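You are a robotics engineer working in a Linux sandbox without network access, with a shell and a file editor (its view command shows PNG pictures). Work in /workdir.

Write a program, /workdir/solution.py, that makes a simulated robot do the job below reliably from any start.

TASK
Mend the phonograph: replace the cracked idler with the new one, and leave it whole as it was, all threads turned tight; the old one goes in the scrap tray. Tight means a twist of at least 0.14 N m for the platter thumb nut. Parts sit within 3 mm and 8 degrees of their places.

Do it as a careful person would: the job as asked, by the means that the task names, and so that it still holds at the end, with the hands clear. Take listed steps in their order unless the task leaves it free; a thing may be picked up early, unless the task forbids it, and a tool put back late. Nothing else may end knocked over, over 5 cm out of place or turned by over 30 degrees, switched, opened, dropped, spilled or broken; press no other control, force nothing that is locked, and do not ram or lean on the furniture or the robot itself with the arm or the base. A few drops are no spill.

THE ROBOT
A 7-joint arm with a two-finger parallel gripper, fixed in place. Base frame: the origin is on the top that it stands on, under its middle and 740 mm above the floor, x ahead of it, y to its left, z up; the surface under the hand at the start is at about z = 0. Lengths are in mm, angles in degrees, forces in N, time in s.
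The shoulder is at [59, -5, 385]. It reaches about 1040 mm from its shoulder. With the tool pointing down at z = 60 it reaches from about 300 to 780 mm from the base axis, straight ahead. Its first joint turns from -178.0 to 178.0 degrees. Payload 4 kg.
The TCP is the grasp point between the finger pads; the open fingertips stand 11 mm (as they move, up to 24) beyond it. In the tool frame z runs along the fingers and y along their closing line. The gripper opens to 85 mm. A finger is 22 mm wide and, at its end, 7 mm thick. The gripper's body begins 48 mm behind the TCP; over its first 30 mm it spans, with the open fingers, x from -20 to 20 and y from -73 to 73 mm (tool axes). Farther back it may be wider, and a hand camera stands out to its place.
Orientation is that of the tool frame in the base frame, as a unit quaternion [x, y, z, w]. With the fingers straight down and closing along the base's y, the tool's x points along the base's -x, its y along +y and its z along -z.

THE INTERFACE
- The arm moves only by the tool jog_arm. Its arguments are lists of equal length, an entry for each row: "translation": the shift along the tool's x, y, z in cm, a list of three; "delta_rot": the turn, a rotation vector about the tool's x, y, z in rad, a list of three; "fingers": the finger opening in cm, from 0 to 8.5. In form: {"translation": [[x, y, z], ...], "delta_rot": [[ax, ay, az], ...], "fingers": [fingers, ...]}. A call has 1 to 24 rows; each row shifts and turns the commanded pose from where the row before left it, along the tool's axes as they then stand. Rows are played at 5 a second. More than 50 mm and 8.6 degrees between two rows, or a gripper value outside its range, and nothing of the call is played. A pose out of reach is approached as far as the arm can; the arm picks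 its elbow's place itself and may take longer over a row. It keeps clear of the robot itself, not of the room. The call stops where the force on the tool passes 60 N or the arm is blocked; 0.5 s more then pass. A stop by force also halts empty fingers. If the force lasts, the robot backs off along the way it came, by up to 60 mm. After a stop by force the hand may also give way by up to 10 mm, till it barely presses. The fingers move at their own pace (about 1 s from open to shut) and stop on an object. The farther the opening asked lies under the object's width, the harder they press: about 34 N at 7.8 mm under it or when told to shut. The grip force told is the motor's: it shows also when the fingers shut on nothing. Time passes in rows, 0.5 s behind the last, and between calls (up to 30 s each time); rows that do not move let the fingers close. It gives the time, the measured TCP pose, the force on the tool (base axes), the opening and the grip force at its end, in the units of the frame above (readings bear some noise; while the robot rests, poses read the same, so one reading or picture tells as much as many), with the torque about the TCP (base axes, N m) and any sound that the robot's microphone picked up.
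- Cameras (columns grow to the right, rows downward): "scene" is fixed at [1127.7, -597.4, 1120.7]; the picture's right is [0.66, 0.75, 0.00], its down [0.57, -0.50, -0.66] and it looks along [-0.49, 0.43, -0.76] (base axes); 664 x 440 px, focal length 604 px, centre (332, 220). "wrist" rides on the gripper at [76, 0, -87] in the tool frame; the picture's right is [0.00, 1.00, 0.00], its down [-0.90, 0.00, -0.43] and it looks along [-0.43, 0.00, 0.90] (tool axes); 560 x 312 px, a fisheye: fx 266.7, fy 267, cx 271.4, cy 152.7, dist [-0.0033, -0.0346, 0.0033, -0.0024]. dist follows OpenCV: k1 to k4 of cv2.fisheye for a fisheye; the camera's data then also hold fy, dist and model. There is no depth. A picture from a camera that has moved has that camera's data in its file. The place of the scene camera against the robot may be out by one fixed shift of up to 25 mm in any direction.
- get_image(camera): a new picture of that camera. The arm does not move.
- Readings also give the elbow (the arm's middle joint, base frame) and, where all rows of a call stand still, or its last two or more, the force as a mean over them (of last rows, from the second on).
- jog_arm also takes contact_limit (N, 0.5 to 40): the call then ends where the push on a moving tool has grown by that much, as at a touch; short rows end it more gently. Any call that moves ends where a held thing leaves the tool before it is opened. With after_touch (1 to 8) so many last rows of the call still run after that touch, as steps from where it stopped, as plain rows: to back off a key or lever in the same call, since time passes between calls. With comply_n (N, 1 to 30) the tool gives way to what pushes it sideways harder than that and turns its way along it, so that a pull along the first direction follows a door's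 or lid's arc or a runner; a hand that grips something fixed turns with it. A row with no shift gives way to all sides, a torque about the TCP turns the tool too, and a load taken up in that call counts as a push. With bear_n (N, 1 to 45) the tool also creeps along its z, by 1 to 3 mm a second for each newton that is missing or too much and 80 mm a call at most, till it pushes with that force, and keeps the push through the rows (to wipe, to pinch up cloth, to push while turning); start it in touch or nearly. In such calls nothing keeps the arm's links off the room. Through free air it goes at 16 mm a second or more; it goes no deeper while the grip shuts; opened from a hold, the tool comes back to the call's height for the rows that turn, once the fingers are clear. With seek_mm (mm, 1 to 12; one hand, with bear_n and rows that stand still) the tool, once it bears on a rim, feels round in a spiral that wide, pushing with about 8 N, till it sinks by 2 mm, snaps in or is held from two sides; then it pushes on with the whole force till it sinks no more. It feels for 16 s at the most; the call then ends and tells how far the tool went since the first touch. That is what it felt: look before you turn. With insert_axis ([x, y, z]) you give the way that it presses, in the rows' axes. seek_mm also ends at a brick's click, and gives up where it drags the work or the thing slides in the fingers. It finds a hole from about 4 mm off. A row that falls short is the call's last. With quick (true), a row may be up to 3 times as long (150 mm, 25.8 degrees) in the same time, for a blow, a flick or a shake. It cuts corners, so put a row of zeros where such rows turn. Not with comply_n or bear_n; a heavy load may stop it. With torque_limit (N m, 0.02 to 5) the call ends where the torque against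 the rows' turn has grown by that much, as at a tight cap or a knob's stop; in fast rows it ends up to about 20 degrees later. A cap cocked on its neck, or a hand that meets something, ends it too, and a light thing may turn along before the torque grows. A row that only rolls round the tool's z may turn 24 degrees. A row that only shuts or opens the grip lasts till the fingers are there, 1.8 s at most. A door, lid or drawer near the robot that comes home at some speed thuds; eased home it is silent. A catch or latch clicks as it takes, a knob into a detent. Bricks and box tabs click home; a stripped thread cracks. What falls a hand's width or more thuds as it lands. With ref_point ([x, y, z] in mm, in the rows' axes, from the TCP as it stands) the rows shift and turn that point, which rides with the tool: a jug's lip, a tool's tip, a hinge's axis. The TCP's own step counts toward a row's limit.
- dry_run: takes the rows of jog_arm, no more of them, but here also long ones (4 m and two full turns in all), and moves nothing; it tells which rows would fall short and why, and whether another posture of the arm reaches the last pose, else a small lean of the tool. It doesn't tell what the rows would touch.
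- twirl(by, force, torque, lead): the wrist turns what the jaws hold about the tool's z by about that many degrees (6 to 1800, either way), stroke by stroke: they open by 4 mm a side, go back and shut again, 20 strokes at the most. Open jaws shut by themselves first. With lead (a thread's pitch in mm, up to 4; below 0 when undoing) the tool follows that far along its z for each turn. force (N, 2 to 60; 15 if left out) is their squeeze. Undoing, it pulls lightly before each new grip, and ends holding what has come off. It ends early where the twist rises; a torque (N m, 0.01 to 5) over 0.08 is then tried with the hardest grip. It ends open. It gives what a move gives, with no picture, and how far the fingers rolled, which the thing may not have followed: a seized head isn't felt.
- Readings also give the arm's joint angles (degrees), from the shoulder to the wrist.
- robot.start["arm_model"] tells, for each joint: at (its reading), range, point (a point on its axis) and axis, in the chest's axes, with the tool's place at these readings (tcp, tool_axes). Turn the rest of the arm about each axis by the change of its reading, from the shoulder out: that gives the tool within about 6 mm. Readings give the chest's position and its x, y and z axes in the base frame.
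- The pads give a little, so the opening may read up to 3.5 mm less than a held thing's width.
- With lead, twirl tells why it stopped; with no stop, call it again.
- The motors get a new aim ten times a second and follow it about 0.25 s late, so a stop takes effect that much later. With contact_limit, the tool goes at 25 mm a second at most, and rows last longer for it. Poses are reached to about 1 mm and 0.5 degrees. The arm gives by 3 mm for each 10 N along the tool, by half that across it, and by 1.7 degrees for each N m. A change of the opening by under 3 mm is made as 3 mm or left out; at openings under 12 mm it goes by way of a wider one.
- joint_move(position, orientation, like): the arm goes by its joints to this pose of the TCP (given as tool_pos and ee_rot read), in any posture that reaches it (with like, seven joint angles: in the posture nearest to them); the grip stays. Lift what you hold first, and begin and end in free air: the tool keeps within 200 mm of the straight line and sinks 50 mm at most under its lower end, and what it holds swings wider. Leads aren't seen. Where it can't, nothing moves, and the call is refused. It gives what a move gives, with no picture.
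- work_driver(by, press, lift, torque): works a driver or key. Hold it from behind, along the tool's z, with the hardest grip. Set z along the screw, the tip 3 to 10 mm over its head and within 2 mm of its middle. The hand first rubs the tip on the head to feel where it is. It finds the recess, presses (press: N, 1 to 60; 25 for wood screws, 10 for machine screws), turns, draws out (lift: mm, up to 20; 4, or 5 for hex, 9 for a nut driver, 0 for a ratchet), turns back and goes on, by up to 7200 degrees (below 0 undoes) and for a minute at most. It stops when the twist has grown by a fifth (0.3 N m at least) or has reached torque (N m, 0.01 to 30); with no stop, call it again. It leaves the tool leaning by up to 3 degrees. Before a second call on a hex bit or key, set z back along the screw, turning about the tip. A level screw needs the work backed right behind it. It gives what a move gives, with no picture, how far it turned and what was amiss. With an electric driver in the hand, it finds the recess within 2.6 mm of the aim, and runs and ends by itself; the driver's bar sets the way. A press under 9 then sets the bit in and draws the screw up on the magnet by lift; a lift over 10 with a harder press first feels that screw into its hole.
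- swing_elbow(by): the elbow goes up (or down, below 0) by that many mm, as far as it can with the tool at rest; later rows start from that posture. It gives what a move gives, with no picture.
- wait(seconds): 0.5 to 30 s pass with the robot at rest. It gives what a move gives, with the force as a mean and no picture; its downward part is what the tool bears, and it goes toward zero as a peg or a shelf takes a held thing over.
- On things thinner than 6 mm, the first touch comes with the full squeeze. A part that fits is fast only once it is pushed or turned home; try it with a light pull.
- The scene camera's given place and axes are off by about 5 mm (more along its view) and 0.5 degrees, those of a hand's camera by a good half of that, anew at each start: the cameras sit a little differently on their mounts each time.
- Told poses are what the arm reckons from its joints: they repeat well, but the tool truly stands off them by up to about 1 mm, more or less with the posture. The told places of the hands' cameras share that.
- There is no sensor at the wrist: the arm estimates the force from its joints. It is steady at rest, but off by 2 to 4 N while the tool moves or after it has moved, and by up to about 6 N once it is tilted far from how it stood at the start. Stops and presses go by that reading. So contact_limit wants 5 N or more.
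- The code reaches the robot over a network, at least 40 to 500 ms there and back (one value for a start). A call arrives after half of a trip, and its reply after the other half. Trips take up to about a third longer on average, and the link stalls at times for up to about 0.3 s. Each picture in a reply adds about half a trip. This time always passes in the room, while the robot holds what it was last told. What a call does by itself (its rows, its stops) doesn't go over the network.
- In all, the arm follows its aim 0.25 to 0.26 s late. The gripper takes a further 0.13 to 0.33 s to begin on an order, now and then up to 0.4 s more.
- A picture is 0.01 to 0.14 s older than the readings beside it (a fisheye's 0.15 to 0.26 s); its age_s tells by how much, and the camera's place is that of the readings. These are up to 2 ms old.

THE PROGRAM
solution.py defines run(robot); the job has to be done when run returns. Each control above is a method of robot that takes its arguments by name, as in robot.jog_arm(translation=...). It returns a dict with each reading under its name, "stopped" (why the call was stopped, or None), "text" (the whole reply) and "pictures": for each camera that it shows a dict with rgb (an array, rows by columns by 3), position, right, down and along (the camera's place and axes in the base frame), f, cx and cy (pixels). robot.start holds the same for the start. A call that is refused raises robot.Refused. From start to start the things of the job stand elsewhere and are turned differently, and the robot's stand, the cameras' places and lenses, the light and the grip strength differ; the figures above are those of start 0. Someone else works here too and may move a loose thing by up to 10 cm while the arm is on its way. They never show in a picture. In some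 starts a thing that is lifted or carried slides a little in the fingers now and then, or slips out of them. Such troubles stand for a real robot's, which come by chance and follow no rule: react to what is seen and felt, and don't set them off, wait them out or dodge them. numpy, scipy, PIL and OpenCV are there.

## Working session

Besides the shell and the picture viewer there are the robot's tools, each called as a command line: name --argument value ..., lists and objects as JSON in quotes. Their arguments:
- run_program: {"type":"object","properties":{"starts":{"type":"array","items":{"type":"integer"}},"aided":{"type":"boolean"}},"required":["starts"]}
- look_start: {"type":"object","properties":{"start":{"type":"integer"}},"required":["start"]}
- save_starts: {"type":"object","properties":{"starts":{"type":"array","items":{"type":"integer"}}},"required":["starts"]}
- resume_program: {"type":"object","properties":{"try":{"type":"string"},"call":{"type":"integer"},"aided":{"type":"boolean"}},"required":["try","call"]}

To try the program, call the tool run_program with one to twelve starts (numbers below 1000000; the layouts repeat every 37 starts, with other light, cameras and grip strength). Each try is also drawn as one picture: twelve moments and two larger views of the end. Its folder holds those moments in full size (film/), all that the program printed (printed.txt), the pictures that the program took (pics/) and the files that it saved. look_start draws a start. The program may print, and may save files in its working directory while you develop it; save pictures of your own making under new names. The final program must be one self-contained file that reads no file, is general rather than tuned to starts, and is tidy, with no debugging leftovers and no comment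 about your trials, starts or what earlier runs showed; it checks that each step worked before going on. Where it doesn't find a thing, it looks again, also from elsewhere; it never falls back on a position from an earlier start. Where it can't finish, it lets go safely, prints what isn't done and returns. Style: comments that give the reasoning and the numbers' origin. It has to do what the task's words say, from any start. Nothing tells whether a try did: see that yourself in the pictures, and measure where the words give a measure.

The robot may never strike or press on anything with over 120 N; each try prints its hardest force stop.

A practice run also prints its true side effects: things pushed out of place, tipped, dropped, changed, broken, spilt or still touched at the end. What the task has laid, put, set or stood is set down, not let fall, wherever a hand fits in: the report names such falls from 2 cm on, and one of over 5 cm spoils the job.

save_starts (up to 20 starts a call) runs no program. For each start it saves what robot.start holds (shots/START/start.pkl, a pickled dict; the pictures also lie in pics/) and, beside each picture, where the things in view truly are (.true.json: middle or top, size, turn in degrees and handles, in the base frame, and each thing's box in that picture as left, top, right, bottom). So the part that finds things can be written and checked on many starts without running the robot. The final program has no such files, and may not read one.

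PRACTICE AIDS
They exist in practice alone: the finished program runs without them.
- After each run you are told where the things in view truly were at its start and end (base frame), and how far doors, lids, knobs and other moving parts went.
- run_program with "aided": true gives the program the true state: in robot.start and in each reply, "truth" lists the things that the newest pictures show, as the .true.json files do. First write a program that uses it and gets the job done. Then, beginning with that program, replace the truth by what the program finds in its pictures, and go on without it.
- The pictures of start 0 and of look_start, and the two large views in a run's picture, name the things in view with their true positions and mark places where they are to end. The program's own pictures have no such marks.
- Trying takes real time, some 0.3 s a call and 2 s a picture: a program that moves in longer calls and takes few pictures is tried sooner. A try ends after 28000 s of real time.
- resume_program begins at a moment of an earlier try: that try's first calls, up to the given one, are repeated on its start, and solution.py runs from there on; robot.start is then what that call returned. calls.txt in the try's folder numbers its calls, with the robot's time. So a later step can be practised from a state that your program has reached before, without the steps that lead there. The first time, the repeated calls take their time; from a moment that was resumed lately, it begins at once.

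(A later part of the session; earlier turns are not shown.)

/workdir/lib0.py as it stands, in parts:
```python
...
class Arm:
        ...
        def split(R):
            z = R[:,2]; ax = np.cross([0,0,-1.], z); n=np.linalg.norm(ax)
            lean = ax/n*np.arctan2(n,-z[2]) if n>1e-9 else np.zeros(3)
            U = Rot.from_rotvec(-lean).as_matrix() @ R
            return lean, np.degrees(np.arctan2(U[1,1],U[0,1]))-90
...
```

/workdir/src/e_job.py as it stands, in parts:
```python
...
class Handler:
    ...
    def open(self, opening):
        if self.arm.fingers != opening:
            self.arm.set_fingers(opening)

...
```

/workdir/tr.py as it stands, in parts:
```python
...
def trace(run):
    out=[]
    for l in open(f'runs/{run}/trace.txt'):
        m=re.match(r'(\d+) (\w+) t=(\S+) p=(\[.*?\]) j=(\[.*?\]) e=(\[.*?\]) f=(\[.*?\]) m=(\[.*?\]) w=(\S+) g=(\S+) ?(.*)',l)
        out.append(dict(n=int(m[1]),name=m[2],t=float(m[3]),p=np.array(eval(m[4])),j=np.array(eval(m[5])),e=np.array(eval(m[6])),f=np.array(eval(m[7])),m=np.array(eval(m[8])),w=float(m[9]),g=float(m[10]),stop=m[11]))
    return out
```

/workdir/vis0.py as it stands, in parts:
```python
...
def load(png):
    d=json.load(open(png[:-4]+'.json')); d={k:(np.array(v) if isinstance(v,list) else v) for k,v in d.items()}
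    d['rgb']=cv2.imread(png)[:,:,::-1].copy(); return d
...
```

```bash
cd /workdir && cat src/z_dev.py build.py drops.py truthfind.py dev.py lg.sh tr.py pj.py; ls; ls runs | sed 's/_start.*//' | uniq -c
```

```text
import pickle, time, traceback, warnings
warnings.simplefilter("ignore")
CALLS = [0]; TRUTH = [None]; JOB = [None]; HOOK = [None]
class Spy:
    def __init__(self, robot): self.r = robot; self.start = robot.start; self.Refused = robot.Refused
    def __getattr__(self, name):
        def call(**kw):
            return HOOK[0](real, name, kw) if HOOK[0] else real(**kw)
        def real(**kw):
            CALLS[0] += 1
            reply = getattr(self.r, name)(**kw)
            t = reply.get("text", "")
            if "tool_pos" in reply:
                with open("trace.txt", "a") as o: o.write(f"{CALLS[0]} {name} t={reply['time_s']} p={reply['tool_pos']} j={reply['joint angles']} e={reply['elbow']} f={reply['wrist_force']} m={reply['moment']} w={reply['grip_width']} g={reply['grip_force']} {reply['stopped'] or ''}\n")
            if "heard" in t: log("HEARD", name, t[t.index("heard"):][:40].replace("\n", " "))
            if reply.get("stopped") and "contact_limit" not in kw and name != "twirl": log("STOPPED", name, reply["stopped"])
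            TRUTH[:] = [reply.get("truth")]
            if CALLS[0] > 1100: raise RuntimeError("too many calls")
            if name == "get_image" and "truth" in reply:
                log("   truth", [(x["name"].split()[-2:], x.get("centre", x.get("top")), x.get("tilt")) for x in reply["truth"] if "deck" not in x["name"] and "leaflet" not in x["name"]])
            return reply
        return call
def log(*a):
    f = lambda x: str(np.round(np.asarray(x, float), 2).tolist()) if isinstance(x, (np.ndarray, float, np.floating)) else str(x)
    with open("log.txt", "a") as o: o.write(f"{CALLS[0]:3d} " + " ".join(map(f, a)) + "\n")
def mark(name, job):
    JOB[:] = [job]
    log("==", name, "t=", job.arm.reply["time_s"])
    d = {k: v for k, v in job.__dict__.items() if k not in ("robot", "arm", "room", "places", "hold", "stances", "missed")}
    d["stances"] = {t.name: p for t, p in job.stances.items()}; d["leeway"] = job.room and job.room.leeway.astype(np.int16); d["yaw"] = job.room and job.room.yaw
    d["places"] = {t.name: p for t, p in job.places.items()}
    d["hold"] = job.hold and (job.hold.part.name, job.hold.pitch, job.hold.offset, job.hold.seen)
    d["fixed"] = job.room and job.room.fixed.astype(np.int16); d["top"] = job.room and job.room.top
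    d["arm"] = {k: v for k, v in job.arm.__dict__.items() if k not in ("robot", "reply")}
    d["arm"]["reply"] = {k: v for k, v in job.arm.reply.items() if k != "pictures"}
    import zlib
    open(f"state_{CALLS[0]}.bin", "wb").write(zlib.compress(pickle.dumps(d)))
def restore(robot, blob, calls):
    import zlib, base64
    d = pickle.loads(zlib.decompress(base64.b64decode(blob))); CALLS[0] = calls
    T = {t.name: t for t in globals().values() if isinstance(t, Thing)}
    job = Job.__new__(Job); job.__dict__.update(d); job.robot = robot
    job.arm = Arm.__new__(Arm); job.arm.__dict__.update(d["arm"]); job.arm.robot = robot
    job.places = {T[n]: p for n, p in d["places"].items()}
    job.missed = {}; JOB[:] = [job]
    job.stances = {T[n]: p for n, p in d["stances"].items()}
    job.hold = d["hold"] and Hold(T[d["hold"][0]], *d["hold"][1:])
    job.room = Room.__new__(Room); job.room.places = job.places; job.room.fixed = d["fixed"].astype(float); job.room.top = d.get("top", job.room.fixed < 100)
    job.room.leeway = d["leeway"].astype(float); job.room.yaw = d["yaw"]
    job.room.points = grid((400, 0), 900, Room.STEP, 0)
    return job
def keep(job, view):
    open(f"view_{CALLS[0]}.bin", "wb").write(pickle.dumps(dict(pic={k: (cv2.imencode(".png", np.asarray(v, np.uint8))[1].tobytes() if k == "rgb" else v) for k, v in view.lens.items()}, mount=job.mount, gains=job.gains, hand=view.hand, truth=TRUTH[0], hold=job.hold and (job.hold.part.name, job.hold.pitch, job.hold.offset), places={t.name: p for t, p in job.places.items()})))
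def dump_room(job):
    H = job.room.heights(); cv2.imwrite("room.png", cv2.applyColorMap((np.sqrt(H / 300) * 255).astype(np.uint8), cv2.COLORMAP_JET)[::-1, ::-1])
_run = run
def run(robot):
    try: _run(Spy(robot))
    except Exception: log(traceback.format_exc()); print("EXC", traceback.format_exc()[-300:])
import sys,re,base64
# build.py final | dev [extra python text] | resume run call file
src=''.join(open(f'src/{n}.py').read() for n in ('a_head','b_arm','c_view','d_find','e_job'))
mode=sys.argv[1]
if mode=='final':
    src=''.join(l for l in src.splitlines(True) if not l.rstrip().endswith('# DEV'))
else:
    src+=open('src/z_dev.py').read()
    if mode=='dev': src+='\n'+'\n'.join(sys.argv[2:])+'\n'
    else:
        blob=base64.b64encode(open(f'runs/{sys.argv[2]}/state_{sys.argv[3]}.bin','rb').read()).decode()
        src+='\n'+open(sys.argv[4]).read()+f'\ndef _run(robot): experiment(restore(robot,"{blob}",{sys.argv[3]}))\n'
open('solution.py','w').write(src); compile(src,'solution.py','exec')
# dev only: lets parts fall at random rows of a carry, to exercise the recovery
RNG = [None]; DROPS = {}
def drop_hook(real, name, kw):
    job = JOB[0]
    if name == "jog_arm" and job and job.hold and "contact_limit" not in kw and kw["fingers"][0] == 0:
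        if RNG[0] is None: RNG[0] = np.random.default_rng(int(abs(job.spindle[0]) * 1000) + SEED)
        part = job.hold.part; steps = np.linalg.norm(kw["translation"], axis=1)
        hits = np.flatnonzero((RNG[0].random(len(steps)) < HAZARD) & (steps > 0.3))
        if len(hits) and DROPS.get(part, 0) < MAXDROPS and job.holds(part):
            DROPS[part] = DROPS.get(part, 0) + 1; k = hits[0]
            cut = {key: list(v[:k + 3]) for key, v in kw.items()}
            cut["fingers"] = [0] * k + [part.width / 10 + 0.8] * (len(cut["fingers"]) - k)
            real(**cut)
            reply = real(translation=[[0, 0, 0]] * 3, delta_rot=[[0, 0, 0]] * 3, fingers=[part.width / 10 + 0.8] * 3)
            reply["stopped"] = "DROPPED"; log("DROPPED", part.name, reply["tool_pos"]); return reply
    return real(**kw)
HOOK[0] = drop_hook
_ff = Job.find_fallen
def ff(self, views, part, near):
    t = [x for T in SEEN[-5:] for x in T or [] if x["name"].endswith(part.name) and "centre" in x]
    log("LANDED", part.name, t and (t[0]["centre"], t[0]["tilt"]), "near", near)
    if t and t[0]["tilt"] > 40 and part is not PLATTER:
        c = np.array(t[0]["centre"], float)
        reach = np.linalg.norm((c - self.arm.shoulder)[:2])
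        if 290 < reach < 700 and self.room.read(self.room.leeway, c) > 60: self.look_round(at(c, max(c[2] + 85, 110) + 40 * (self.room.read(self.room.highest(self.room.heights(), 140), c) > 60)), (-90, 0, 90))
        raise RuntimeError("tumbled")
    if part is PLATTER: return _ff(self, views, part, near)
    if t and (t[0]["centre"][2] > part.height / 2 + 5): return np.array(t[0]["centre"]) - UP * part.height / 2, UP
Job.find_fallen = ff
SEEN = []
_keep = keep
def keep(job, view): SEEN.append(TRUTH[0]); _keep(job, view)
Job.tighten_nut = lambda self: None
import sys,glob,json,warnings,os; warnings.simplefilter('ignore')
exec(''.join(open(f'src/{n}.py').read() for n in ('a_head','b_arm','c_view','d_find')))
from vis0 import load,things
from plot import grid as mont, panel
STARTS=[0,1,3,5,9,10,11,18,19,27,29,31]
def pics(s): return [load(f) for f in sorted(glob.glob(f'runs/015_start{s}/pics/*wrist.png'))[1:]]
def ring(c,r,z,n=90):
    a=np.linspace(0,2*np.pi,n,endpoint=False); N=np.c_[np.cos(a),np.sin(a),0*a]
    return at(c,z)+r*N,N
CAM=np.array([[0,1,0],[-.9012,0,-.4334],[-.4334,0,.9012]])
def hand_of(p,opening):
    A=np.array([p['right'],p['down'],p['along']]); F=A.T@CAM   # tool axes as columns
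    return (np.array(p['position'])-F@[76.5,0,-87],F,opening)
def show_rims(v,rims,foot,half=30,res=0.2,z=None,title=''):
    z=foot[2]+rims[0].height if z is None else z
    P=grid(foot,half,res,z); im=np.nan_to_num(v.colours(P)).clip(0,255).astype(np.uint8)[:,:,::-1].copy()
    for r in rims:
        N,t=r.edges(v,foot,2.0)
        for n,o in zip(N,t):
            for rr,col in ((r.radius,(0,255,0)),(r.radius+o,(255,0,255))):
                if not np.isfinite(rr): continue
                p=foot+[0,0,r.height]+n*rr; p=v.position+(p-v.position)*(z-v.position[2])/(p[2]-v.position[2])
                cv2.circle(im,(int((p[1]-foot[1]+half)/res),int((p[0]-foot[0]+half)/res)),1,col,-1)
    cv2.putText(im,title,(3,13),0,.4,(0,255,255)); return im
import pickle
def view(run,call):
    d=pickle.load(open(f'runs/{run}/view_{call}.bin','rb')); p=d['pic']; p['rgb']=cv2.imdecode(np.frombuffer(p['rgb'],np.uint8),1)
    v=View(p,d['mount'],d['gains'],d['hand']); v.d=d; return v
def calls(run): return sorted(int(f.split('_')[-1][:-4]) for f in glob.glob(f'runs/{run}/view_*.bin'))
def true(v,name):
    for x in v.d['truth'] or []:
        if x['name'].endswith(name) and 'centre' in x: return np.array(x['centre']),x.get('tilt')
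def bgr(v,title=''):
    im=np.ascontiguousarray(v.rgb.clip(0,255).astype(np.uint8)[:,:,::-1]); cv2.putText(im,title,(3,13),0,.45,(0,255,255)); return im
#!/bin/bash
# lg.sh run [from] [to]
grep -v truth runs/$1/log.txt | sed 's/stopped in row \([0-9]*\): \(.\{0,40\}\).*/STOP\1 \2/' | awk -v a=${2:-0} -v b=${3:-9999} '($1+0)>=a && ($1+0)<=b' | cut -c1-${W:-170}
import re,numpy as np
def trace(run):
    out=[]
    for l in open(f'runs/{run}/trace.txt'):
        m=re.match(r'(\d+) (\w+) t=(\S+) p=(\[.*?\]) j=(\[.*?\]) e=(\[.*?\]) f=(\[.*?\]) m=(\[.*?\]) w=(\S+) g=(\S+) ?(.*)',l)
        out.append(dict(n=int(m[1]),name=m[2],t=float(m[3]),p=np.array(eval(m[4])),j=np.array(eval(m[5])),e=np.array(eval(m[6])),f=np.array(eval(m[7])),m=np.array(eval(m[8])),w=float(m[9]),g=float(m[10]),stop=m[11]))
    return out
import sys,cv2
from tr import *
from plot import grid as mont
ims=[]
for r in sys.argv[1:]:
    T=trace(r); im=np.full((260,640,3),255,np.uint8); N=max(t['n'] for t in T)
    X=lambda n:int(n/max(N,330)*630)+5; Y=lambda a:int(130-a*0.66)
    for a in(-180,-90,0,90,180): cv2.line(im,(0,Y(a)),(640,Y(a)),(200,200,200))
    for k,c in((2,(0,160,0)),(4,(255,0,0)),(5,(0,0,255)),(6,(170,170,170))):
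        cv2.polylines(im,[np.array([(X(t['n']),Y(t['j'][k])) for t in T])],False,c,1)
    for t in T:
        if t['name']=='swing_elbow': cv2.circle(im,(X(t['n']),250),3,(0,160,0),-1)
    cv2.putText(im,r+' j3 green j5 blue j6 red',(5,12),0,.4,(0,0,0)); ims.append(im)
mont(ims,3,'v/a.png')
build.py
cal1.py
col2.py
col3.py
dev.py
dk1.py
dk2.py
drops.py
ex1.py
exp.py
eye10.py
fd.py
fl.py
lg.sh
lib0.py
mm.py
mont.py
pics
pj.py
plan.py
plot.py
rim1.py
rm1.py
runs
shots
solution.py
src
src_022
start0
t1.py
t10.py
t2.py
t3.py
t4.py
t5.py
t6.py
t7.py
t8.py
t9.py
tab.py
tr.py
truthfind.py
v
vis0.py
zoom.py
      1 002
      1 004
      1 005
      1 006
      1 007
      1 008
      1 009
      1 010
      1 011
      1 012
      1 013
      1 014
     12 015
      2 016
      1 017
      6 018
      6 019
      1 020
      1 021
     12 022
     12 023
     12 024
     12 025
```

```bash
cd /workdir && ./lg.sh 025_start28 | head -60; python - <<'E'
from tr import *
T=trace('025_start28')
for t in T[:140]:
    if t['name']!='x': print(t['n'],t['name'][:5],t['p'].round(0),t['j'].round(0),t['e'].round(0),t['stop'][:30])
E
```

```text
  0 == look over the table t= 0.0
  0 best deck 1.06 [403.8, 8.1, 0.0]
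 14 best deck 1.05 [431.8, 40.1, 0.0]
 26 calibrated [-2.12, 3.85, 0.19] [-0.14, 0.11, -0.59] [433.06, 37.29] 0.99 [0.9, 0.99, 1.13]
 37 best scrap tray 1.04 [766.8, -16.9, 0.0]
 37 best new idler 1.0 [721.47, -130.23, 0.0]
 37 == take off the thumb nut t= 84.4
 40 measure deck [433.09, 37.1, 0.0] 1.0 last [433.06, 37.29, 0.0] tcp [432.6, 37.0, 193.0] [136.4, -55.4, 101.4, 119.1, 62.7, 65.1, -60.1]
 46 stroke [433.1, 36.9, 139.6] [1.4, -1.5, 3.1] 0.08 27.5 34.5 120.8
 53 stroke [433.8, 36.6, 139.0] [3.8, -0.5, 2.0] 0.12 28.1 34.3 138.4
 60 stroke [433.6, 36.4, 141.0] [3.3, -1.6, 1.8] 0.08 27.5 34.4 156.4
 67 stroke [433.8, 36.5, 140.5] [6.2, -4.8, 0.9] 0.15 28.1 34.7 174.5
 74 stroke [433.3, 36.7, 141.7] [4.7, -0.7, 2.6] -0.02 27.5 34.7 192.2
 81 stroke [433.9, 36.5, 142.7] [6.0, -4.2, 4.0] -0.07 28.1 34.8 210.2
 88 stroke [433.8, 36.5, 143.7] [8.2, -4.0, 2.4] 0.06 28.1 35.3 227.8
 95 stroke [433.2, 37.0, 143.6] [3.0, -2.2, 3.4] 0.0 27.5 35.0 245.8
 99 DROPPED thumb nut [529.5, 99.1, 134.2]
 99 TROUBLE a move fell short: DROPPED
 99 == trouble t= 253.5
115 LANDED thumb nut ([496.0, 78.0, 103.0], 1) near [529.46, 99.13, 0.0]
120 salvage thumb nut [496.0, 78.0, 94.5] [0.0, 0.0, 1.0] 0.0 0 0.0 short 0.8 28.1
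122 DROPPED thumb nut [495.9, 78.6, 132.9]
122 TROUBLE a move fell short: DROPPED
122 == trouble t= 295.5
138 LANDED thumb nut ([496.0, 79.0, 103.0], 1) near [495.9, 78.65, 0.0]
143 salvage thumb nut [496.0, 79.0, 94.5] [0.0, 0.0, 1.0] 0.0 0 0.0 short -0.8 28.1
146 HEARD jog_arm heard: thud
147 DROPPED thumb nut [597.5, 115.9, 127.0]
147 TROUBLE a move fell short: DROPPED
147 == trouble t= 343.4
163 LANDED thumb nut ([585.0, 206.0, 9.0], 0) near [597.44, 115.95, 0.0]
163 best thumb nut 1.0 [585.44, 204.45, 0.0]
167 measure thumb nut [584.46, 205.97, 0.0] 0.91 last [585.44, 204.45, 0.0] tcp [585.9, 204.4, 80.5] [168.6, -76.6, 112.1, 82.1, 72.8, 70.9, -133.6]
167 == take off the platter t= 381.7
170 measure deck [433.09, 37.13, 0.0] 1.0 last [433.09, 37.1, 0.0] tcp [433.0, 37.4, 175.1] [136.6, -63.8, 96.6, 119.8, 69.5, 72.1, -110.9]
172 grip platter [433.1, 37.2, 120.3] 37.6 [3.8, -1.1, 1.3] 34.7
175 TROUBLE a move fell short: out of reach
175 == trouble t= 403.1
179 DROPPED platter [272.0, 214.1, 82.2]
179 TROUBLE a move fell short: DROPPED
179 == trouble t= 408.0
186 TROUBLE a move fell short: out of reach
186 == trouble t= 420.6
191 TROUBLE a move fell short: out of reach
191 == trouble t= 425.9
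196 TROUBLE a move fell short: out of reach
196 == trouble t= 432.5
201 TROUBLE a move fell short: out of reach
201 == trouble t= 437.6
206 TROUBLE a move fell short: out of reach
206 == trouble t= 444.2
1 jog_a [460.  -6. 413.] [126. -43.  82.  92.  43.  94. 137.] [ 235. -224.  695.] 
2 jog_a [430.   1. 396.] [134. -13. 128.  99.  10.  73. -20.] [134. -53. 796.] 
3 jog_a [404.   8. 381.] [ 173.   -7.  175.  104.    1.   69. -175.] [110.  12. 803.] 
4 joint [404.   8. 380.] [147.  -8. 146. 105.   4.  69. -91.] [112. -13. 802.] 
5 jog_a [403.   8. 380.] [ 143.   -8.  141.  105.    5.   69. -147.] [111. -17. 803.] 
7 jog_a [404.   8. 380.] [136.  -8. 132. 106.   7.  69. -76.] [111. -27. 802.] 
9 jog_a [404.   8. 381.] [128. -10. 122. 106.   9.  69.  -7.] [113. -42. 800.] 
11 jog_a [404.   8. 381.] [118. -15. 106. 106.  16.  71.  56.] [122. -87. 792.] 
13 jog_a [404.   8. 381.] [116. -32.  85. 106.  33.  79. 106.] [ 166. -191.  745.] 
15 jog_a [432.  38. 230.] [138. -39. 113. 116.  45.  56.  77.] [ 266. -163.  714.] 
17 jog_a [433.  37. 230.] [154. -27. 141. 116.  24.  45. -21.] [236. -68. 761.] 
19 jog_a [432.  38. 231.] [ 155.  -27.  143.  116.   23.   44. -140.] [235. -64. 763.] 
21 jog_a [432.  37. 170.] [ 155.  -36.  142.  119.   36.   37. -122.] [288. -86. 728.] 
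23 jog_a [432.  37. 170.] [142. -47. 119. 120.  57.  50. -53.] [ 308. -173.  678.] 
25 jog_a [432.  37. 170.] [137. -60. 102. 120.  68.  66.  26.] [ 333. -235.  603.] 
27 jog_a [432.  37. 310.] [130. -48.  86. 110.  49.  80.  38.] [ 270. -228.  670.] 
28 jog_a [659.  32. 379.] [158. -62.  89.  50.  69. 108. 115.] [ 407. -127.  586.] 
30 jog_a [659.  32. 379.] [159. -59.  97.  49.  62. 105.  46.] [ 399. -119.  605.] 
32 jog_a [659.  33. 380.] [159. -56. 106.  50.  54. 100. -24.] [ 387. -111.  626.] 
34 jog_a [659.  33. 379.] [161. -52. 119.  50.  44.  96. -92.] [374. -94. 649.] 
36 jog_a [659.  33. 379.] [ 164.  -48.  132.   50.   34.   93. -159.] [363. -70. 669.] 
38 jog_a [659.  33. 379.] [ 164.  -48.  132.   50.   34.   93. -159.] [363. -70. 669.] 
39 jog_a [433.  37. 193.] [136. -55. 101. 119.  63.  65. -60.] [ 317. -227.  629.] 
41 jog_a [433.  37. 137.] [140. -60. 109. 121.  72.  60. -65.] [ 346. -225.  597.] 
42 jog_a [433.  37. 138.] [140. -60. 109. 121.  72.  60. -65.] [ 345. -225.  597.] 
43 jog_a [433.  37. 138.] [ 163.  -38.  154.  121.   34.   29. -170.] [309. -56. 720.] 
44 jog_a [433.  37. 139.] [ 163.  -37.  154.  121.   34.   29. -170.] [308. -57. 721.] 
45 jog_a [433.  37. 139.] [ 163.  -37.  154.  121.   34.   29. -170.] [308. -57. 721.] 
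46 jog_a [433.  37. 140.] [137. -78.  90. 122.  80.  83.  68.] [ 369. -270.  480.] 
47 jog_a [433.  37. 140.] [137. -78.  91. 122.  80.  83.  67.] [ 369. -270.  481.] stopped in row 4: the force on
48 jog_a [433.  37. 140.] [137. -78.  91. 122.  80.  83.  67.] [ 369. -269.  481.] 
49 jog_a [433.  38. 138.] [137. -78.  91. 122.  80.  83.  67.] [ 370. -269.  480.] 
50 jog_a [434.  37. 138.] [ 163.  -38.  153.  121.   35.   29. -170.] [308. -58. 720.] 
51 jog_a [433.  38. 138.] [ 162.  -38.  152.  120.   34.   30. -170.] [310. -61. 718.] 
52 jog_a [434.  37. 138.] [ 162.  -38.  152.  120.   34.   30. -170.] [310. -61. 718.] 
53 jog_a [434.  37. 139.] [137. -81.  88. 121.  81.  87.  67.] [ 373. -273.  456.] 
54 jog_a [434.  37. 139.] [137. -81.  88. 121.  81.  87.  68.] [ 373. -272.  457.] stopped in row 4: the force on
55 jog_a [434.  37. 139.] [137. -81.  88. 121.  81.  87.  67.] [ 373. -272.  458.] 
56 jog_a [434.  37. 139.] [137. -81.  88. 121.  81.  87.  67.] [ 373. -272.  458.] 
57 jog_a [432.  38. 138.] [ 162.  -38.  152.  120.   34.   30. -170.] [309. -60. 719.] 
58 jog_a [432.  38. 140.] [ 162.  -38.  152.  120.   34.   30. -170.] [308. -61. 720.] 
59 jog_a [433.  37. 140.] [ 162.  -38.  152.  120.   34.   30. -170.] [308. -61. 720.] 
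60 jog_a [434.  36. 141.] [137. -79.  89. 121.  80.  85.  67.] [ 371. -271.  469.] 
61 jog_a [434.  36. 141.] [137. -79.  89. 121.  80.  85.  67.] [ 371. -271.  470.] stopped in row 4: the force on
62 jog_a [434.  36. 141.] [137. -79.  89. 122.  80.  85.  67.] [ 371. -270.  470.] 
63 jog_a [434.  36. 141.] [137. -79.  89. 122.  80.  85.  67.] [ 371. -270.  470.] 
64 jog_a [432.  39. 140.] [ 163.  -38.  153.  120.   34.   30. -170.] [308. -58. 720.] 
65 jog_a [432.  39. 139.] [ 163.  -38.  153.  120.   34.   30. -170.] [308. -58. 720.] 
66 jog_a [434.  37. 140.] [ 163.  -38.  153.  120.   34.   30. -170.] [308. -58. 720.] 
67 jog_a [434.  36. 140.] [138. -79.  89. 121.  81.  86.  67.] [ 372. -270.  468.] 
68 jog_a [434.  36. 140.] [138. -79.  89. 121.  81.  86.  67.] [ 372. -270.  469.] stopped in row 4: the force on
69 jog_a [434.  37. 140.] [138. -79.  89. 122.  81.  86.  67.] [ 372. -269.  469.] 
70 jog_a [434.  36. 140.] [138. -79.  89. 122.  81.  86.  67.] [ 372. -270.  469.] 
71 jog_a [433.  38. 141.] [ 164.  -37.  154.  121.   33.   29. -169.] [305. -52. 723.] 
72 jog_a [432.  38. 140.] [ 163.  -37.  154.  121.   33.   29. -168.] [306. -56. 722.] 
73 jog_a [433.  37. 141.] [ 163.  -37.  154.  120.   33.   29. -168.] [306. -56. 722.] 
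74 jog_a [433.  37. 142.] [137. -79.  89. 122.  80.  86.  67.] [ 371. -271.  469.] 
75 jog_a [433.  37. 142.] [137. -79.  89. 122.  81.  86.  67.] [ 371. -272.  469.] stopped in row 4: the force on
76 jog_a [433.  37. 142.] [137. -79.  89. 121.  80.  86.  67.] [ 371. -271.  469.] 
77 jog_a [433.  37. 142.] [137. -79.  89. 121.  80.  86.  67.] [ 370. -272.  469.] 
78 jog_a [432.  38. 141.] [ 162.  -37.  152.  121.   34.   30. -170.] [306. -61. 721.] 
79 jog_a [432.  38. 142.] [ 162.  -37.  152.  120.   34.   31. -170.] [307. -60. 721.] 
80 jog_a [434.  37. 142.] [ 162.  -37.  152.  120.   34.   31. -170.] [307. -60. 721.] 
81 jog_a [434.  36. 143.] [138. -82.  86. 121.  81.  90.  66.] [ 376. -271.  448.] 
82 jog_a [434.  36. 143.] [138. -82.  86. 121.  81.  90.  66.] [ 376. -271.  449.] stopped in row 4: the force on
83 jog_a [434.  36. 143.] [138. -82.  86. 121.  81.  90.  66.] [ 375. -272.  448.] 
84 jog_a [434.  36. 143.] [138. -82.  86. 121.  81.  90.  66.] [ 375. -272.  448.] 
85 jog_a [431.  39. 142.] [ 165.  -36.  156.  121.   30.   29. -166.] [304. -48. 725.] 
86 jog_a [431.  40. 142.] [ 164.  -37.  155.  120.   30.   30. -165.] [304. -51. 724.] 
87 jog_a [434.  37. 143.] [ 164.  -37.  155.  120.   30.   30. -165.] [304. -51. 724.] 
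88 jog_a [434.  36. 144.] [137. -80.  88. 121.  80.  87.  67.] [ 372. -271.  463.] 
89 jog_a [434.  36. 144.] [137. -80.  88. 121.  80.  87.  67.] [ 372. -271.  464.] stopped in row 4: the force on
90 jog_a [434.  37. 144.] [138. -80.  88. 121.  80.  87.  67.] [ 372. -271.  464.] 
91 jog_a [434.  36. 144.] [138. -80.  88. 121.  80.  87.  67.] [ 372. -271.  464.] 
92 jog_a [432.  38. 143.] [ 163.  -37.  154.  121.   32.   30. -168.] [304. -54. 724.] 
93 jog_a [432.  38. 143.] [ 163.  -37.  154.  121.   33.   30. -168.] [304. -54. 724.] 
94 jog_a [433.  37. 143.] [ 163.  -37.  154.  120.   33.   30. -168.] [304. -55. 724.] 
95 jog_a [433.  37. 144.] [137. -81.  87. 121.  81.  88.  67.] [ 373. -272.  459.] 
96 jog_a [432.  38. 155.] [137. -79.  86. 121.  79.  88.  67.] [ 371. -271.  468.] 
97 jog_a [433.  37. 159.] [137. -79.  85. 121.  78.  88.  67.] [ 370. -271.  471.] 
98 jog_a [530.  99. 134.] [150. -79.  94. 100.  80.  84.  28.] [ 423. -195.  470.] 
99 jog_a [530.  99. 134.] [150. -79.  94. 101.  80.  84.  28.] [ 423. -196.  469.] 
101 jog_a [530.  99. 134.] [150. -79.  94. 101.  80.  84.  28.] [ 423. -196.  469.] 
102 jog_a [529.  98. 190.] [150. -75.  89.  99.  75.  88.  29.] [ 414. -195.  502.] 
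103 jog_a [530.  99. 200.] [150. -74.  89.  98.  74.  89.  30.] [ 413. -193.  509.] 
104 jog_a [530.  98. 200.] [150. -74.  89.  98.  74.  89.  30.] [ 413. -194.  509.] 
105 jog_a [530. 100. 230.] [150. -71.  87.  96.  71.  91.  31.] [ 408. -190.  528.] 
106 jog_a [530. 100. 230.] [151. -76.  80.  96.  75.  98.  87.] [ 420. -190.  491.] 
108 jog_a [530. 100. 230.] [150. -70.  88.  96.  70.  90.  18.] [ 406. -187.  536.] 
110 jog_a [530. 100. 230.] [150. -62.  98.  96.  62.  80. -49.] [ 385. -174.  588.] 
112 jog_a [530. 100. 230.] [ 152.  -53.  111.   96.   52.   70. -114.] [ 359. -142.  645.] 
114 jog_a [530. 100. 230.] [ 158.  -44.  128.   96.   39.   60. -175.] [333. -92. 692.] 
116 jog_a [530. 100. 230.] [ 158.  -44.  128.   96.   39.   60. -175.] [333. -92. 692.] 
117 jog_a [495.  78. 176.] [146. -63. 102. 107.  67.  72. -56.] [ 377. -198.  579.] 
119 jog_a [496.  78. 121.] [148. -69. 107. 109.  74.  68. -60.] [ 396. -198.  543.] 
120 jog_a [496.  78. 121.] [148. -69. 107. 109.  74.  68. -60.] [ 396. -198.  543.] 
121 jog_a [496.  79. 133.] [147. -68. 106. 108.  72.  69. -59.] [ 392. -198.  551.] 
122 jog_a [496.  79. 133.] [147. -68. 106. 108.  72.  69. -59.] [ 392. -198.  551.] 
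124 jog_a [496.  79. 133.] [147. -68. 106. 108.  72.  69. -59.] [ 392. -198.  551.] 
125 jog_a [496.  79. 188.] [146. -62. 101. 106.  66.  73. -56.] [ 373. -198.  584.] 
126 jog_a [496.  78. 200.] [145. -62. 100. 106.  64.  74. -55.] [ 369. -198.  591.] 
127 jog_a [496.  79. 200.] [145. -62. 100. 106.  64.  74. -55.] [ 369. -198.  591.] 
128 jog_a [495.  80. 230.] [145. -59.  98. 104.  61.  77. -53.] [ 360. -195.  606.] 
129 jog_a [495.  80. 230.] [ 155.  -39.  129.  104.   36.   56. -175.] [303. -96. 715.] 
131 jog_a [495.  80. 230.] [ 148.  -49.  111.  104.   50.   65. -116.] [ 331. -156.  667.] 
133 jog_a [495.  80. 230.] [145. -60.  97. 104.  61.  77. -53.] [ 361. -197.  604.] 
135 jog_a [495.  80. 230.] [145. -68.  87. 104.  68.  88.  14.] [ 385. -213.  546.] 
137 jog_a [495.  80. 230.] [146. -76.  79. 104.  73.  97.  82.] [ 404. -217.  494.] 
139 jog_a [495.  80. 230.] [146. -76.  79. 104.  73.  97.  82.] [ 404. -217.  494.] 
140 jog_a [496.  79. 175.] [146. -66. 100. 107.  69.  75. -58.] [ 384. -204.  561.] 
142 jog_a [496.  79. 119.] [147. -71. 104. 109.  76.  71. -61.] [ 400. -205.  525.] 
143 jog_a [496.  79. 120.] [147. -71. 104. 109.  76.  71. -61.] [ 400. -205.  525.] 
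144 jog_a [496.  79. 134.] [147. -70. 103. 108.  74.  72. -60.] [ 396. -205.  534.] 
145 jog_a [496.  79. 133.] [147. -70. 103. 108.  74.  72. -60.] [ 396. -205.  534.] 
146 jog_a [597. 117. 127.] [157. -75. 105.  85.  73.  77. -48.] [ 437. -146.  502.] 
147 jog_a [598. 116. 127.] [157. -75. 105.  85.  73.  77. -48.] [ 437. -146.  503.] 
149 jog_a [598. 116. 127.] [157. -75. 105.  85.  73.  77. -48.] [ 437. -146.  503.] 
150 jog_a [596. 116. 182.] [156. -70. 102.  84.  68.  81. -46.] [ 426. -144.  535.] 
151 jog_a [597. 116. 200.] [156. -69. 100.  83.  68.  83. -46.] [ 423. -144.  542.] 
152 jog_a [597. 116. 200.] [156. -69. 100.  83.  68.  83. -46.] [ 423. -144.  542.] 
153 jog_a [595. 105. 230.] [155. -66.  99.  82.  65.  85. -45.] [ 412. -150.  560.] 
154 jog_a [595. 106. 230.] [ 161.  -53.  124.   81.   45.   70. -175.] [378. -95. 644.] 
156 jog_a [595. 106. 230.] [ 157.  -60.  110.   82.   57.   78. -110.] [ 397. -131.  601.] 
158 jog_a [595. 105. 230.] [155. -66.  99.  82.  65.  85. -43.] [ 413. -151.  558.] 
160 jog_a [595. 105. 230.] [155. -72.  90.  82.  72.  92.  26.] [ 425. -159.  521.] 
162 jog_a [595. 106. 230.] [155. -77.  84.  82.  78.  98.  96.] [ 435. -161.  488.] 
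164 jog_a [595. 106. 230.] [155. -77.  84.  82.  77.  98.  96.] [ 435. -161.  489.] 
165 jog_a [586. 199. 102.] [ 167.  -77.  107.   82.   74.   75. -102.] [461. -80. 486.] 
166 jog_a [586. 204.  80.] [ 169.  -77.  112.   82.   73.   71. -134.] [463. -66. 488.] 
168 jog_a [586. 204.  80.] [ 169.  -77.  112.   82.   73.   71. -134.] [463. -66. 488.] 
169 jog_a [433.  37. 175.] [ 137.  -64.   97.  120.   70.   72. -111.] [ 341. -249.  576.] 
171 jog_a [433.  38. 120.] [ 139.  -69.  104.  122.   78.   68. -115.] [ 363. -247.  541.] 
172 jog_a [433.  37. 120.] [ 139.  -69.  104.  122.   78.   68. -115.] [ 362. -248.  542.] 
174 jog_a [433.  37. 189.] [ 136.  -63.   95.  119.   68.   73. -110.] [ 334. -250.  583.] 
175 jog_a [271. 214.  90.] [175. -84.  95. 136.  89.  82. -94.] [477. -21. 437.] 
177 jog_a [271. 213.  94.] [175. -83.  94. 136.  88.  82. -93.] [476. -22. 442.] 
178 jog_a [272. 214.  82.] [175. -86.  95. 136.  91.  84. -91.] [479. -22. 420.] 
179 jog_a [272. 214.  82.] [175. -86.  95. 136.  91.  84. -91.] [479. -22. 420.] 
181 jog_a [272. 214.  82.] [175. -86.  95. 136.  91.  84. -91.] [479. -22. 420.] 
182 jog_a [272. 214. 137.] [174. -79.  87. 135.  80.  84. -89.] [471. -29. 473.] 
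```

```bash
cd /workdir && python - <<'E'
from tr import *
import glob,pickle
seen=set()
for r in sorted(glob.glob('runs/02[2345]_*')):
    r=r[5:]; s=int(r.split('start')[1])
    T=trace(r)
    k=[i for i,t in enumerate(T) if t['name']=='joint_move']
    if not k: print(r,'none'); continue
    if s in seen: continue
    seen.add(s)
    i=k[0]
    print(r,T[0]['j'].round(0).astype(int),T[i-1]['j'].round(0).astype(int),T[i]['j'].round(0).astype(int),T[i]['p'].round(0), round(T[i]['t']-T[i-1]['t'],1))
E
grep -n "joint_move" runs/025_start28/calls.txt | head -3; ls runs/025_start28 | head -5; python - <<'E'
import pickle
d=pickle.load(open('/workdir/shots/28/start.pkl','rb'))
print(d['joint angles'], d['tool_pos'], d['ee_rot']); print(d['arm_model'])
E
```

```text
022_start11 [   0   28   37   79  -17   78 -142] [-37   9 -39 104   6  69 138] [-14   7 -12 104   2  69 -92] [400. -19. 380.] 12.2
022_start12 [ -27   14   16   95   -4   71 -137] [   1   16   -1   92    0   72 -142] [  3  16   2  92  -1  72 -89] [476.  12. 380.] 3.5
022_start13 [ -44   16    3   92   -1   72 -133] [ -17   16  -16   94    4   71 -138] [ -3  15   2  94   0  71 -89] [464. -32. 380.] 4.1
022_start14 [ 58  18  -4  90   1  72 117] [ 52  18  -1  90   0  72 118] [ 56  17   4  91  -1  72 -89] [316. 340. 380.] 11.2
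022_start2 [ -31   24   13   82   -5   75 -136] [  -8    6    0  105    0   69 -140] [-20   8 -14 104   2  69 -92] [400. -44. 380.] 3.5
022_start31 [ -24   22   18   85   -7   74 -137] [   9    7   -3  104    0   69 -144] [  0   7 -13 104   2  69 -92] [393.  71. 380.] 4.2
022_start4 [ -44   27    4   75   -2   77 -131] [ -12    7  -14  104    2   69 -135] [-15   7 -17 104   2  69 -92] [400.   4. 380.] 3.9
022_start5 [  24   23   59   93  -20   76 -142] [  47   14   53  100  -12   71 -149] [ -2  12  -9  99   2  70 -92] [436.  32. 380.] 3.9
022_start6 [ -28   27   16   77   -7   77 -136] [   8    6   -6  105    1   69 -142] [ -1   7 -15 104   2  69 -92] [392.  75. 379.] 3.7
022_start7 [ -16   27   26   78  -12   78 -138] [   1   12   20   98   -4   70 -143] [-22  13  -9  97   2  70 -92] [432. -97. 379.] 3.4
022_start8 [-10  33 -47  77  24  80 143] [  4  27 -55  88  23  76 141] [ 39  18  -1  89   1  72 -90] [392. 276. 380.] 12.5
022_start9 [84 17 -8 91  2 72 88] [ 59   9   6 102  -1  69  92] [ 52   9  -2 102   0  69 -90] [268. 292. 380.] 10.0
023_start0 [ -16   28   29   78  -13   78 -135] [   8    6   19  105   -2   69 -144] [-20   7 -12 104   2  69 -92] [396. -54. 380.] 4.1
023_start1 [ 54  16  -6  93   2  71 120] [ 30  18  11  90  -3  72 125] [ 24  18   3  90  -1  72 -89] [460. 160. 380.] 11.7
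023_start10 [  19   30   50   80  -23   80 -149] [  15   46   44   49  -30   93 -154] [  9  44  27  48 -18  91 -80] [660. -11. 380.] 4.8
023_start15 [ 19  28 -23  77  11  77 138] [ -2   7 -18 104   2  69 144] [  0   7 -16 104   2  69 -92] [390.  82. 380.] 12.7
023_start16 [ -57   27    4   76   -2   77 -119] [ -31    7  -15  104    2   69 -122] [-32   8 -17 104   2  69 -92] [ 388. -100.  380.] 3.0
023_start17 [ 29  17 -14  92   4  72 137] [ -7   6  12 105  -2  69 143] [-27   7 -10 104   1  69 -91] [ 385. -101.  380.] 12.6
023_start18 [   8   30   46   80  -21   80 -142] [   0   12   62  104  -11   70 -146] [-54   8  -3 103   1  69 -91] [ 281. -276.  380.] 3.9
023_start19 [ 72  18  -8  90   2  72 100] [ 41   7  12 104  -2  69 104] [ 22   7  -8 104   1  69 -91] [360. 172. 380.] 11.5
023_start20 [-23  36 -58  78  30  82 146] [-40  22 -66  98  22  73 148] [ -4  12 -14  99   3  70 -93] [432.  52. 380.] 12.8
023_start21 [ -6  23 -44  90  16  74 140] [-18  17 -41  96  12  71 144] [  7  13 -10  97   2  70 -92] [436.  96. 380.] 12.6
023_start22 [ 16  28 -26  77  12  78 138] [-15  13 -14  96   3  71 145] [ -8  13  -5  97   1  70 -91] [448. -24. 380.] 12.6
023_start3 [ -34   20   10   87   -4   73 -135] [  -7    6   -7  105    1   68 -140] [-15   7 -17 104   2  69 -93] [400.   0. 380.] 3.2
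024_start23 [ 17  28 -24  77  11  77 139] [ 15  13 -29  98   7  70 141] [ 31  12 -10  99   2  70 -92] [352. 240. 380.] 12.7
024_start24 [  14   28   47   79  -20   82 -148] [  32   13   46  100  -10   71 -154] [-16  12 -13  99   3  70 -93] [436. -32. 380.] 4.1
024_start25 [ -36   27   16   73   -7   81 -129] [  -1    7   -5  104    1   69 -135] [ -9   7 -14 104   2  69 -92] [399.  21. 380.] 3.3
024_start26 [  -4   27   35   81  -15   78 -140] [ -10    9   48  105   -7   70 -144] [-54   8  -3 103   0  69 -90] [ 280. -272.  380.] 3.5
024_start27 [-23  32 -55  81  26  80 148] [-44  19 -58  98  17  72 152] [ -9  11 -10 100   2  70 -92] [432.   0. 380.] 13.0
024_start28 [126 -43  82  92  43  94 137] [ 173   -7  175  104    1   69 -176] [ -8   7 -10 104   2  69 -92] [404.   8. 380.] 9.4
024_start29 [-30  36 -59  78  31  82 152] [-19  23 -76 102  23  74 151] [ 22   8 -18 103   3  69 -93] [336. 212. 380.] 13.1
024_start30 [-38  50 -87  80  50  94 138] [-63  45 -96  96  45  90 131] [-21  13 -12  98   3  70 -93] [436. -80. 380.] 12.1
024_start32 [ 13  32 -27  72  14  80 140] [ 21  15 -40  98  10  71 140] [ 49  11  -4  99   1  70 -90] [288. 300. 379.] 12.6
024_start33 [ -6  32 -46  77  23  80 141] [-53  10 -34 102   6  69 154] [-28   8  -5 103   1  69 -91] [ 380. -140.  380.] 13.0
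024_start34 [-86  19   4  86  -1  74 -90] [-67   8  -7 102   1  69 -93] [-72   9 -13 102   2  69 -92] [ 236. -308.  380.] 1.1
024_start35 [ -4  15 -40  98  10  71 142] [-19  14 -31  98   7  70 145] [ -2  12 -11  98   2  70 -92] [436.  44. 380.] 12.8
025_start36 [ -13   27   28   78  -13   78 -139] [   5    6   22  106   -2   68 -147] [-21   6  -6 105   1  69 -91] [387. -90. 380.] 3.7
4:4 21.8 s joint_move
calls.txt
film
film.png
log.txt
pics
[125.8, -43.4, 81.6, 92.1, 42.9, 94.1, 136.7] [459.5, -5.5, 413.0] [0.0, 1.0, 0.0, 0.0]
{'at': [125.77, -43.35, 81.64, 92.09, 42.91, 94.14, 136.68], 'range': [[-175.0, 175.0], [-126.0, 126.0], [-175.0, 175.0], [2.0, 145.0], [-175.0, 175.0], [-117.0, 117.0], [-175.0, 175.0]], 'point': [[60.0, 0.0, -128.3], [64.4, 3.1, 0.0], [153.9, -110.3, 153.0], [234.9, -224.3, 310.3], [382.8, -78.6, 329.9], [459.6, -6.0, 337.6], [459.5, -5.8, 170.2]], 'axis': [[0.0, 0.0, 1.0], [-0.8114, -0.5845, 0.0], [-0.4012, 0.557, -0.7271], [-0.5384, 0.4987, 0.6792], [-0.7258, -0.684, -0.0732], [-0.6858, 0.7278, 0.0003], [-0.0005, -0.0008, 1.0]], 'slides': [False, False, False, False, False, False, False], 'tcp': [459.6, -5.6, 28.1], 'tool_axes': [[-1.0, 0.0004, -0.0005], [0.0004, 1.0, 0.0008], [0.0005, 0.0008, -1.0]]}
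```

```bash
cd /workdir && cp solution.py /tmp/sol_bak.py && cat > solution.py <<'E'
import numpy as np
from scipy.spatial.transform import Rotation as Rot
def tool_frame(heading, pitch=0.0):
    return Rot.from_euler("ZYX", [heading, -pitch, 180], degrees=True).as_matrix()
def run(robot):
    print(robot.start["joint angles"])
    for h in (-90,-90,0,90,0):
        r=robot.joint_move(position=[403.8,8.1,380], orientation=Rot.from_matrix(tool_frame(h+1)).as_quat().tolist(), like=[1,25,0,95,0,60,h])
        print(r["joint angles"], r["time_s"], r["text"][:200].replace("\n"," "))
E
```

```text
(no output)
```

resume_program --try "025_start28" --call 3

```text
start 28: the program ran to its end; ended at 40 s after 5 calls; force stops 0; side effects: none; picture: runs/026_start28/film.png
truly, at the start (base frame, mm): phonograph deck middle [461.0, 25.0, 61.0], turned -24.0 degrees; new idler middle [725.0, -132.0, 6.0], turned 14.0 degrees; phonograph platter middle [434.0, 37.0, 87.0], turned -24.0 degrees; platter thumb nut middle [434.0, 37.0, 120.0], turned -24.0 degrees; scrap tray top [767.0, -13.0, 4.0], turned -9.0 degrees
truly, at the end (base frame, mm): phonograph deck middle [461.0, 25.0, 61.0], turned -24.0 degrees; new idler middle [725.0, -132.0, 6.0], turned 14.0 degrees; phonograph platter middle [434.0, 37.0, 87.0], turned -24.0 degrees; platter thumb nut middle [434.0, 37.0, 120.0], turned -24.0 degrees; scrap tray top [767.0, -13.0, 4.0], turned -9.0 degrees
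[173.1, -6.7, 175.3, 104.2, 0.6, 69.2, -175.4]
[-8.9, 7.2, -11.4, 104.0, 1.6, 68.9, -92.2] 21.8 time_s: 21.8 tool_pos: [403.2, 8.2, 380.2] ee_rot: [0.713, -0.702, 0.001, 0.0] wrist_force: [2.8, 1.5, 1.1] moment: [-0.07, 0.32, 0.14] grip_width: 85.2 grip_force: 0.1 joint angles: [-8.9, 7.2, -11.4
[-8.9, 7.2, -11.4, 104.0, 1.6, 68.9, -92.2] 22.8 time_s: 22.8 tool_pos: [403.3, 8.1, 380.2] ee_rot: [0.713, -0.702, 0.001, 0.0] wrist_force: [2.7, 1.6, 1.1] moment: [-0.08, 0.33, 0.14] grip_width: 85.2 grip_force: 0.1 joint angles: [-8.9, 7.2, -11.4
[-15.1, 7.8, -18.7, 103.7, 2.9, 68.9, -3.3] 28.4 time_s: 28.4 tool_pos: [403.6, 7.9, 379.7] ee_rot: [1.0, 0.01, 0.0, 0.002] wrist_force: [2.8, 0.2, 2.5] moment: [0.01, 0.4, 0.08] grip_width: 85.2 grip_force: 0.1 joint angles: [-15.1, 7.8, -18.7, 103
[-3.9, 6.9, -5.6, 104.2, 0.7, 68.6, 88.8] 34.0 time_s: 34.0 tool_pos: [404.2, 8.2, 380.1] ee_rot: [0.702, 0.712, 0.002, 0.002] wrist_force: [1.6, 0.1, -0.5] moment: [0.11, -0.11, 0.06] grip_width: 85.2 grip_force: 0.0 joint angles: [-3.9, 6.9, -5.
[-10.6, 7.4, -13.7, 103.9, 2.2, 68.9, -2.6] 39.6 time_s: 39.6 tool_pos: [403.7, 8.7, 379.9] ee_rot: [1.0, 0.01, 0.0, 0.002] wrist_force: [2.9, 0.3, 0.0] moment: [0.02, 0.27, 0.04] grip_width: 85.2 grip_force: 0.0 joint angles: [-10.6, 7.4, -13.7, 10
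```

```bash
cd /workdir && grep -H LANDED runs/025_*/log.txt | grep -v platter | sed 's/runs\///; s/\/log.txt:/ /' | cut -c1-120; python - <<'E'
from tr import *
import glob
for r in sorted(glob.glob('runs/02[25]_*')):
    r=r[5:]
    T=trace(r)
    k=[i for i,t in enumerate(T) if t['name']=='joint_move'][0]
    J=np.array([t['j'] for t in T[k:]])
    print(r, np.abs(J).max(0).round(0), J[:,1].min())
E
```

```text
025_start14 114 LANDED thumb nut ([470.0, 452.0, 9.0], 0) near [489.63, 465.38, 0.0]
025_start15 114 LANDED thumb nut ([375.0, 211.0, 9.0], 0) near [378.13, 196.38, 0.0]
025_start15 131 LANDED thumb nut ([375.0, 211.0, 9.0], 0) near [373.63, 209.88, 0.0]
025_start15 148 LANDED thumb nut ([375.0, 211.0, 9.0], 0) near [373.63, 211.38, 0.0]
025_start15 165 LANDED thumb nut ([375.0, 211.0, 9.0], 0) near [375.13, 208.38, 0.0]
025_start15 182 LANDED thumb nut ([375.0, 211.0, 9.0], 0) near [375.13, 208.38, 0.0]
025_start15 199 LANDED thumb nut ([375.0, 211.0, 9.0], 0) near [375.13, 208.38, 0.0]
025_start15 218 LANDED thumb nut ([375.0, 211.0, 9.0], 0) near [373.63, 209.88, 0.0]
025_start15 235 LANDED thumb nut ([375.0, 211.0, 9.0], 0) near [375.13, 208.38, 0.0]
025_start15 252 LANDED thumb nut ([375.0, 211.0, 9.0], 0) near [373.63, 209.88, 0.0]
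025_start15 269 LANDED thumb nut ([375.0, 211.0, 9.0], 0) near [375.13, 208.38, 0.0]
025_start15 286 LANDED thumb nut ([375.0, 211.0, 9.0], 0) near [375.13, 208.38, 0.0]
025_start15 305 LANDED thumb nut ([375.0, 211.0, 9.0], 0) near [375.13, 208.38, 0.0]
025_start15 322 LANDED thumb nut ([375.0, 211.0, 9.0], 0) near [373.63, 211.38, 0.0]
025_start15 339 LANDED thumb nut ([375.0, 211.0, 9.0], 0) near [375.13, 208.38, 0.0]
025_start15 356 LANDED thumb nut ([375.0, 211.0, 9.0], 0) near [373.63, 209.88, 0.0]
025_start15 373 LANDED thumb nut ([375.0, 211.0, 9.0], 0) near [375.13, 208.38, 0.0]
025_start15 392 LANDED thumb nut ([375.0, 211.0, 9.0], 0) near [373.63, 209.88, 0.0]
025_start15 409 LANDED thumb nut ([375.0, 211.0, 9.0], 0) near [375.13, 208.38, 0.0]
025_start15 426 LANDED thumb nut ([375.0, 211.0, 9.0], 0) near [375.13, 208.38, 0.0]
025_start15 443 LANDED thumb nut ([375.0, 211.0, 9.0], 0) near [375.13, 208.38, 0.0]
025_start15 460 LANDED thumb nut ([375.0, 211.0, 9.0], 0) near [375.13, 208.38, 0.0]
025_start15 479 LANDED thumb nut ([375.0, 211.0, 9.0], 0) near [375.13, 208.38, 0.0]
025_start15 496 LANDED thumb nut ([375.0, 211.0, 9.0], 0) near [375.13, 208.38, 0.0]
025_start15 513 LANDED thumb nut ([375.0, 211.0, 9.0], 0) near [375.13, 208.38, 0.0]
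025_start15 530 LANDED thumb nut ([375.0, 211.0, 9.0], 0) near [373.63, 209.88, 0.0]
025_start15 547 LANDED thumb nut ([375.0, 211.0, 9.0], 0) near [375.13, 208.38, 0.0]
025_start15 566 LANDED thumb nut ([375.0, 211.0, 9.0], 0) near [372.13, 209.88, 0.0]
025_start15 583 LANDED thumb nut ([375.0, 211.0, 9.0], 0) near [375.13, 208.38, 0.0]
025_start15 600 LANDED thumb nut ([375.0, 211.0, 9.0], 0) near [372.13, 209.88, 0.0]
025_start15 617 LANDED thumb nut ([375.0, 211.0, 9.0], 0) near [373.63, 209.88, 0.0]
025_start15 634 LANDED thumb nut ([375.0, 211.0, 9.0], 0) near [375.13, 208.38, 0.0]
025_start16 164 LANDED cracked idler ([359.0, -147.0, 69.0], 0) near [357.71, -148.31, 0.0]
025_start16 190 LANDED cracked idler ([396.0, -119.0, 65.0], 173) near [360.44, -124.23, 0.0]
025_start18 241 LANDED cracked idler ([528.0, -588.0, 10.0], 180) near [509.79, -540.25, 0.0]
025_start2 164 LANDED cracked idler ([446.0, -96.0, 64.0], 0) near [463.93, -98.53, 0.0]
025_start2 189 LANDED cracked idler ([591.0, 7.0, 6.0], 180) near [602.9, 28.51, 0.0]
025_start20 114 LANDED thumb nut ([493.0, 59.0, 104.0], 0) near [528.76, 49.93, 0.0]
025_start20 180 LANDED cap ([383.0, -104.0, 6.0], 0) near [396.76, -22.72, 0.0]
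025_start20 209 LANDED cracked idler ([679.0, 45.0, 15.0], 27) near [677.4, 47.7, 0.0]
025_start20 232 LANDED cracked idler ([676.0, 44.0, 17.0], 32) near [679.19, 45.16, 0.0]
025_start20 282 LANDED cracked idler ([864.0, 47.0, 10.0], 0) near [867.61, 48.06, 0.0]
025_start20 307 LANDED new idler ([676.0, 134.0, 20.0], 126) near [685.31, 97.73, 0.0]
025_start22 246 LANDED cracked idler ([791.0, -97.0, 21.0], 52) near [814.49, -94.12, 0.0]
025_start28 115 LANDED thumb nut ([496.0, 78.0, 103.0], 1) near [529.46, 99.13, 0.0]
025_start28 138 LANDED thumb nut ([496.0, 79.0, 103.0], 1) near [495.9, 78.65, 0.0]
025_start28 163 LANDED thumb nut ([585.0, 206.0, 9.0], 0) near [597.44, 115.95, 0.0]
025_start36 150 LANDED cap ([333.0, -131.0, 82.0], 0) near [333.93, -128.8, 0.0]
025_start36 205 LANDED new idler ([443.0, -195.0, 6.0], 0) near [440.9, -177.62, 0.0]
025_start7 153 LANDED cap ([507.0, -221.0, 6.0], 180) near [500.92, -206.66, 0.0]
025_start9 215 LANDED cracked idler ([495.0, 416.0, 6.0], 0) near [384.01, 430.16, 0.0]
025_start9 240 LANDED cracked idler ([491.0, 427.0, 6.0], 0) near [474.49, 444.18, 0.0]
025_start9 268 LANDED cracked idler ([457.0, 526.0, 10.0], 0) near [459.77, 528.25, 0.0]
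025_start9 296 LANDED new idler ([439.0, 360.0, 6.0], 180) near [411.02, 345.29, 0.0]
022_start11 [ 60.  83.  79. 142.  77.  97. 145.] 6.4
022_start12 [ 46.  78.  66. 123.  66.  93. 144.] 16.0
022_start13 [ 52.  80.  72. 140. 116.  94. 141.] 14.7
022_start14 [ 98.  74.  72. 136.  70.  94. 144.] 17.2
022_start2 [ 58. 101. 109. 139. 163. 109. 176.] 6.9
022_start31 [ 77.  66.  76. 140. 116.  95. 145.] 6.7
022_start4 [ 46.  80.  70. 142.  93.  96. 146.] 6.6
022_start5 [143.  81.  71. 140. 104.  97. 158.] 7.7
022_start6 [ 94.  79.  75. 139.  74.  95. 145.] 6.7
022_start7 [ 99.  98. 119. 139. 171. 118. 175.] 11.8
022_start8 [ 85.  82.  74. 139.  72.  95. 142.] 18.0
022_start9 [ 96.  67.  72. 138.  68.  93. 147.] 8.3
025_start14 [ 93.  63.  69. 120.  68.  94. 140.] 17.3
025_start15 [ 49.  62.  84. 132.  75.  97. 151.] 6.8
025_start16 [ 69.  81.  77. 135.  75.  96. 145.] 7.1
025_start18 [ 94.  72.  69. 138.  72.  93. 143.] 7.9
025_start2 [ 50.  64.  75. 138.  74.  95. 145.] 6.7
025_start20 [ 47.  81.  77. 127.  74.  95. 145.] 11.2
025_start22 [ 57.  74.  80. 131.  73.  94. 155.] 12.8
025_start28 [176.  86. 156. 136.  91. 108. 176.] -86.1
025_start36 [ 68.  76.  77. 134.  74.  96. 144.] 6.3
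025_start5 [ 40.  79.  71. 133.  72. 112. 145.] 11.0
025_start7 [ 56.  67.  74. 123.  73.  96. 144.] 11.9
025_start9 [ 94.  81.  64. 135.  68.  94. 144.] 8.8
```

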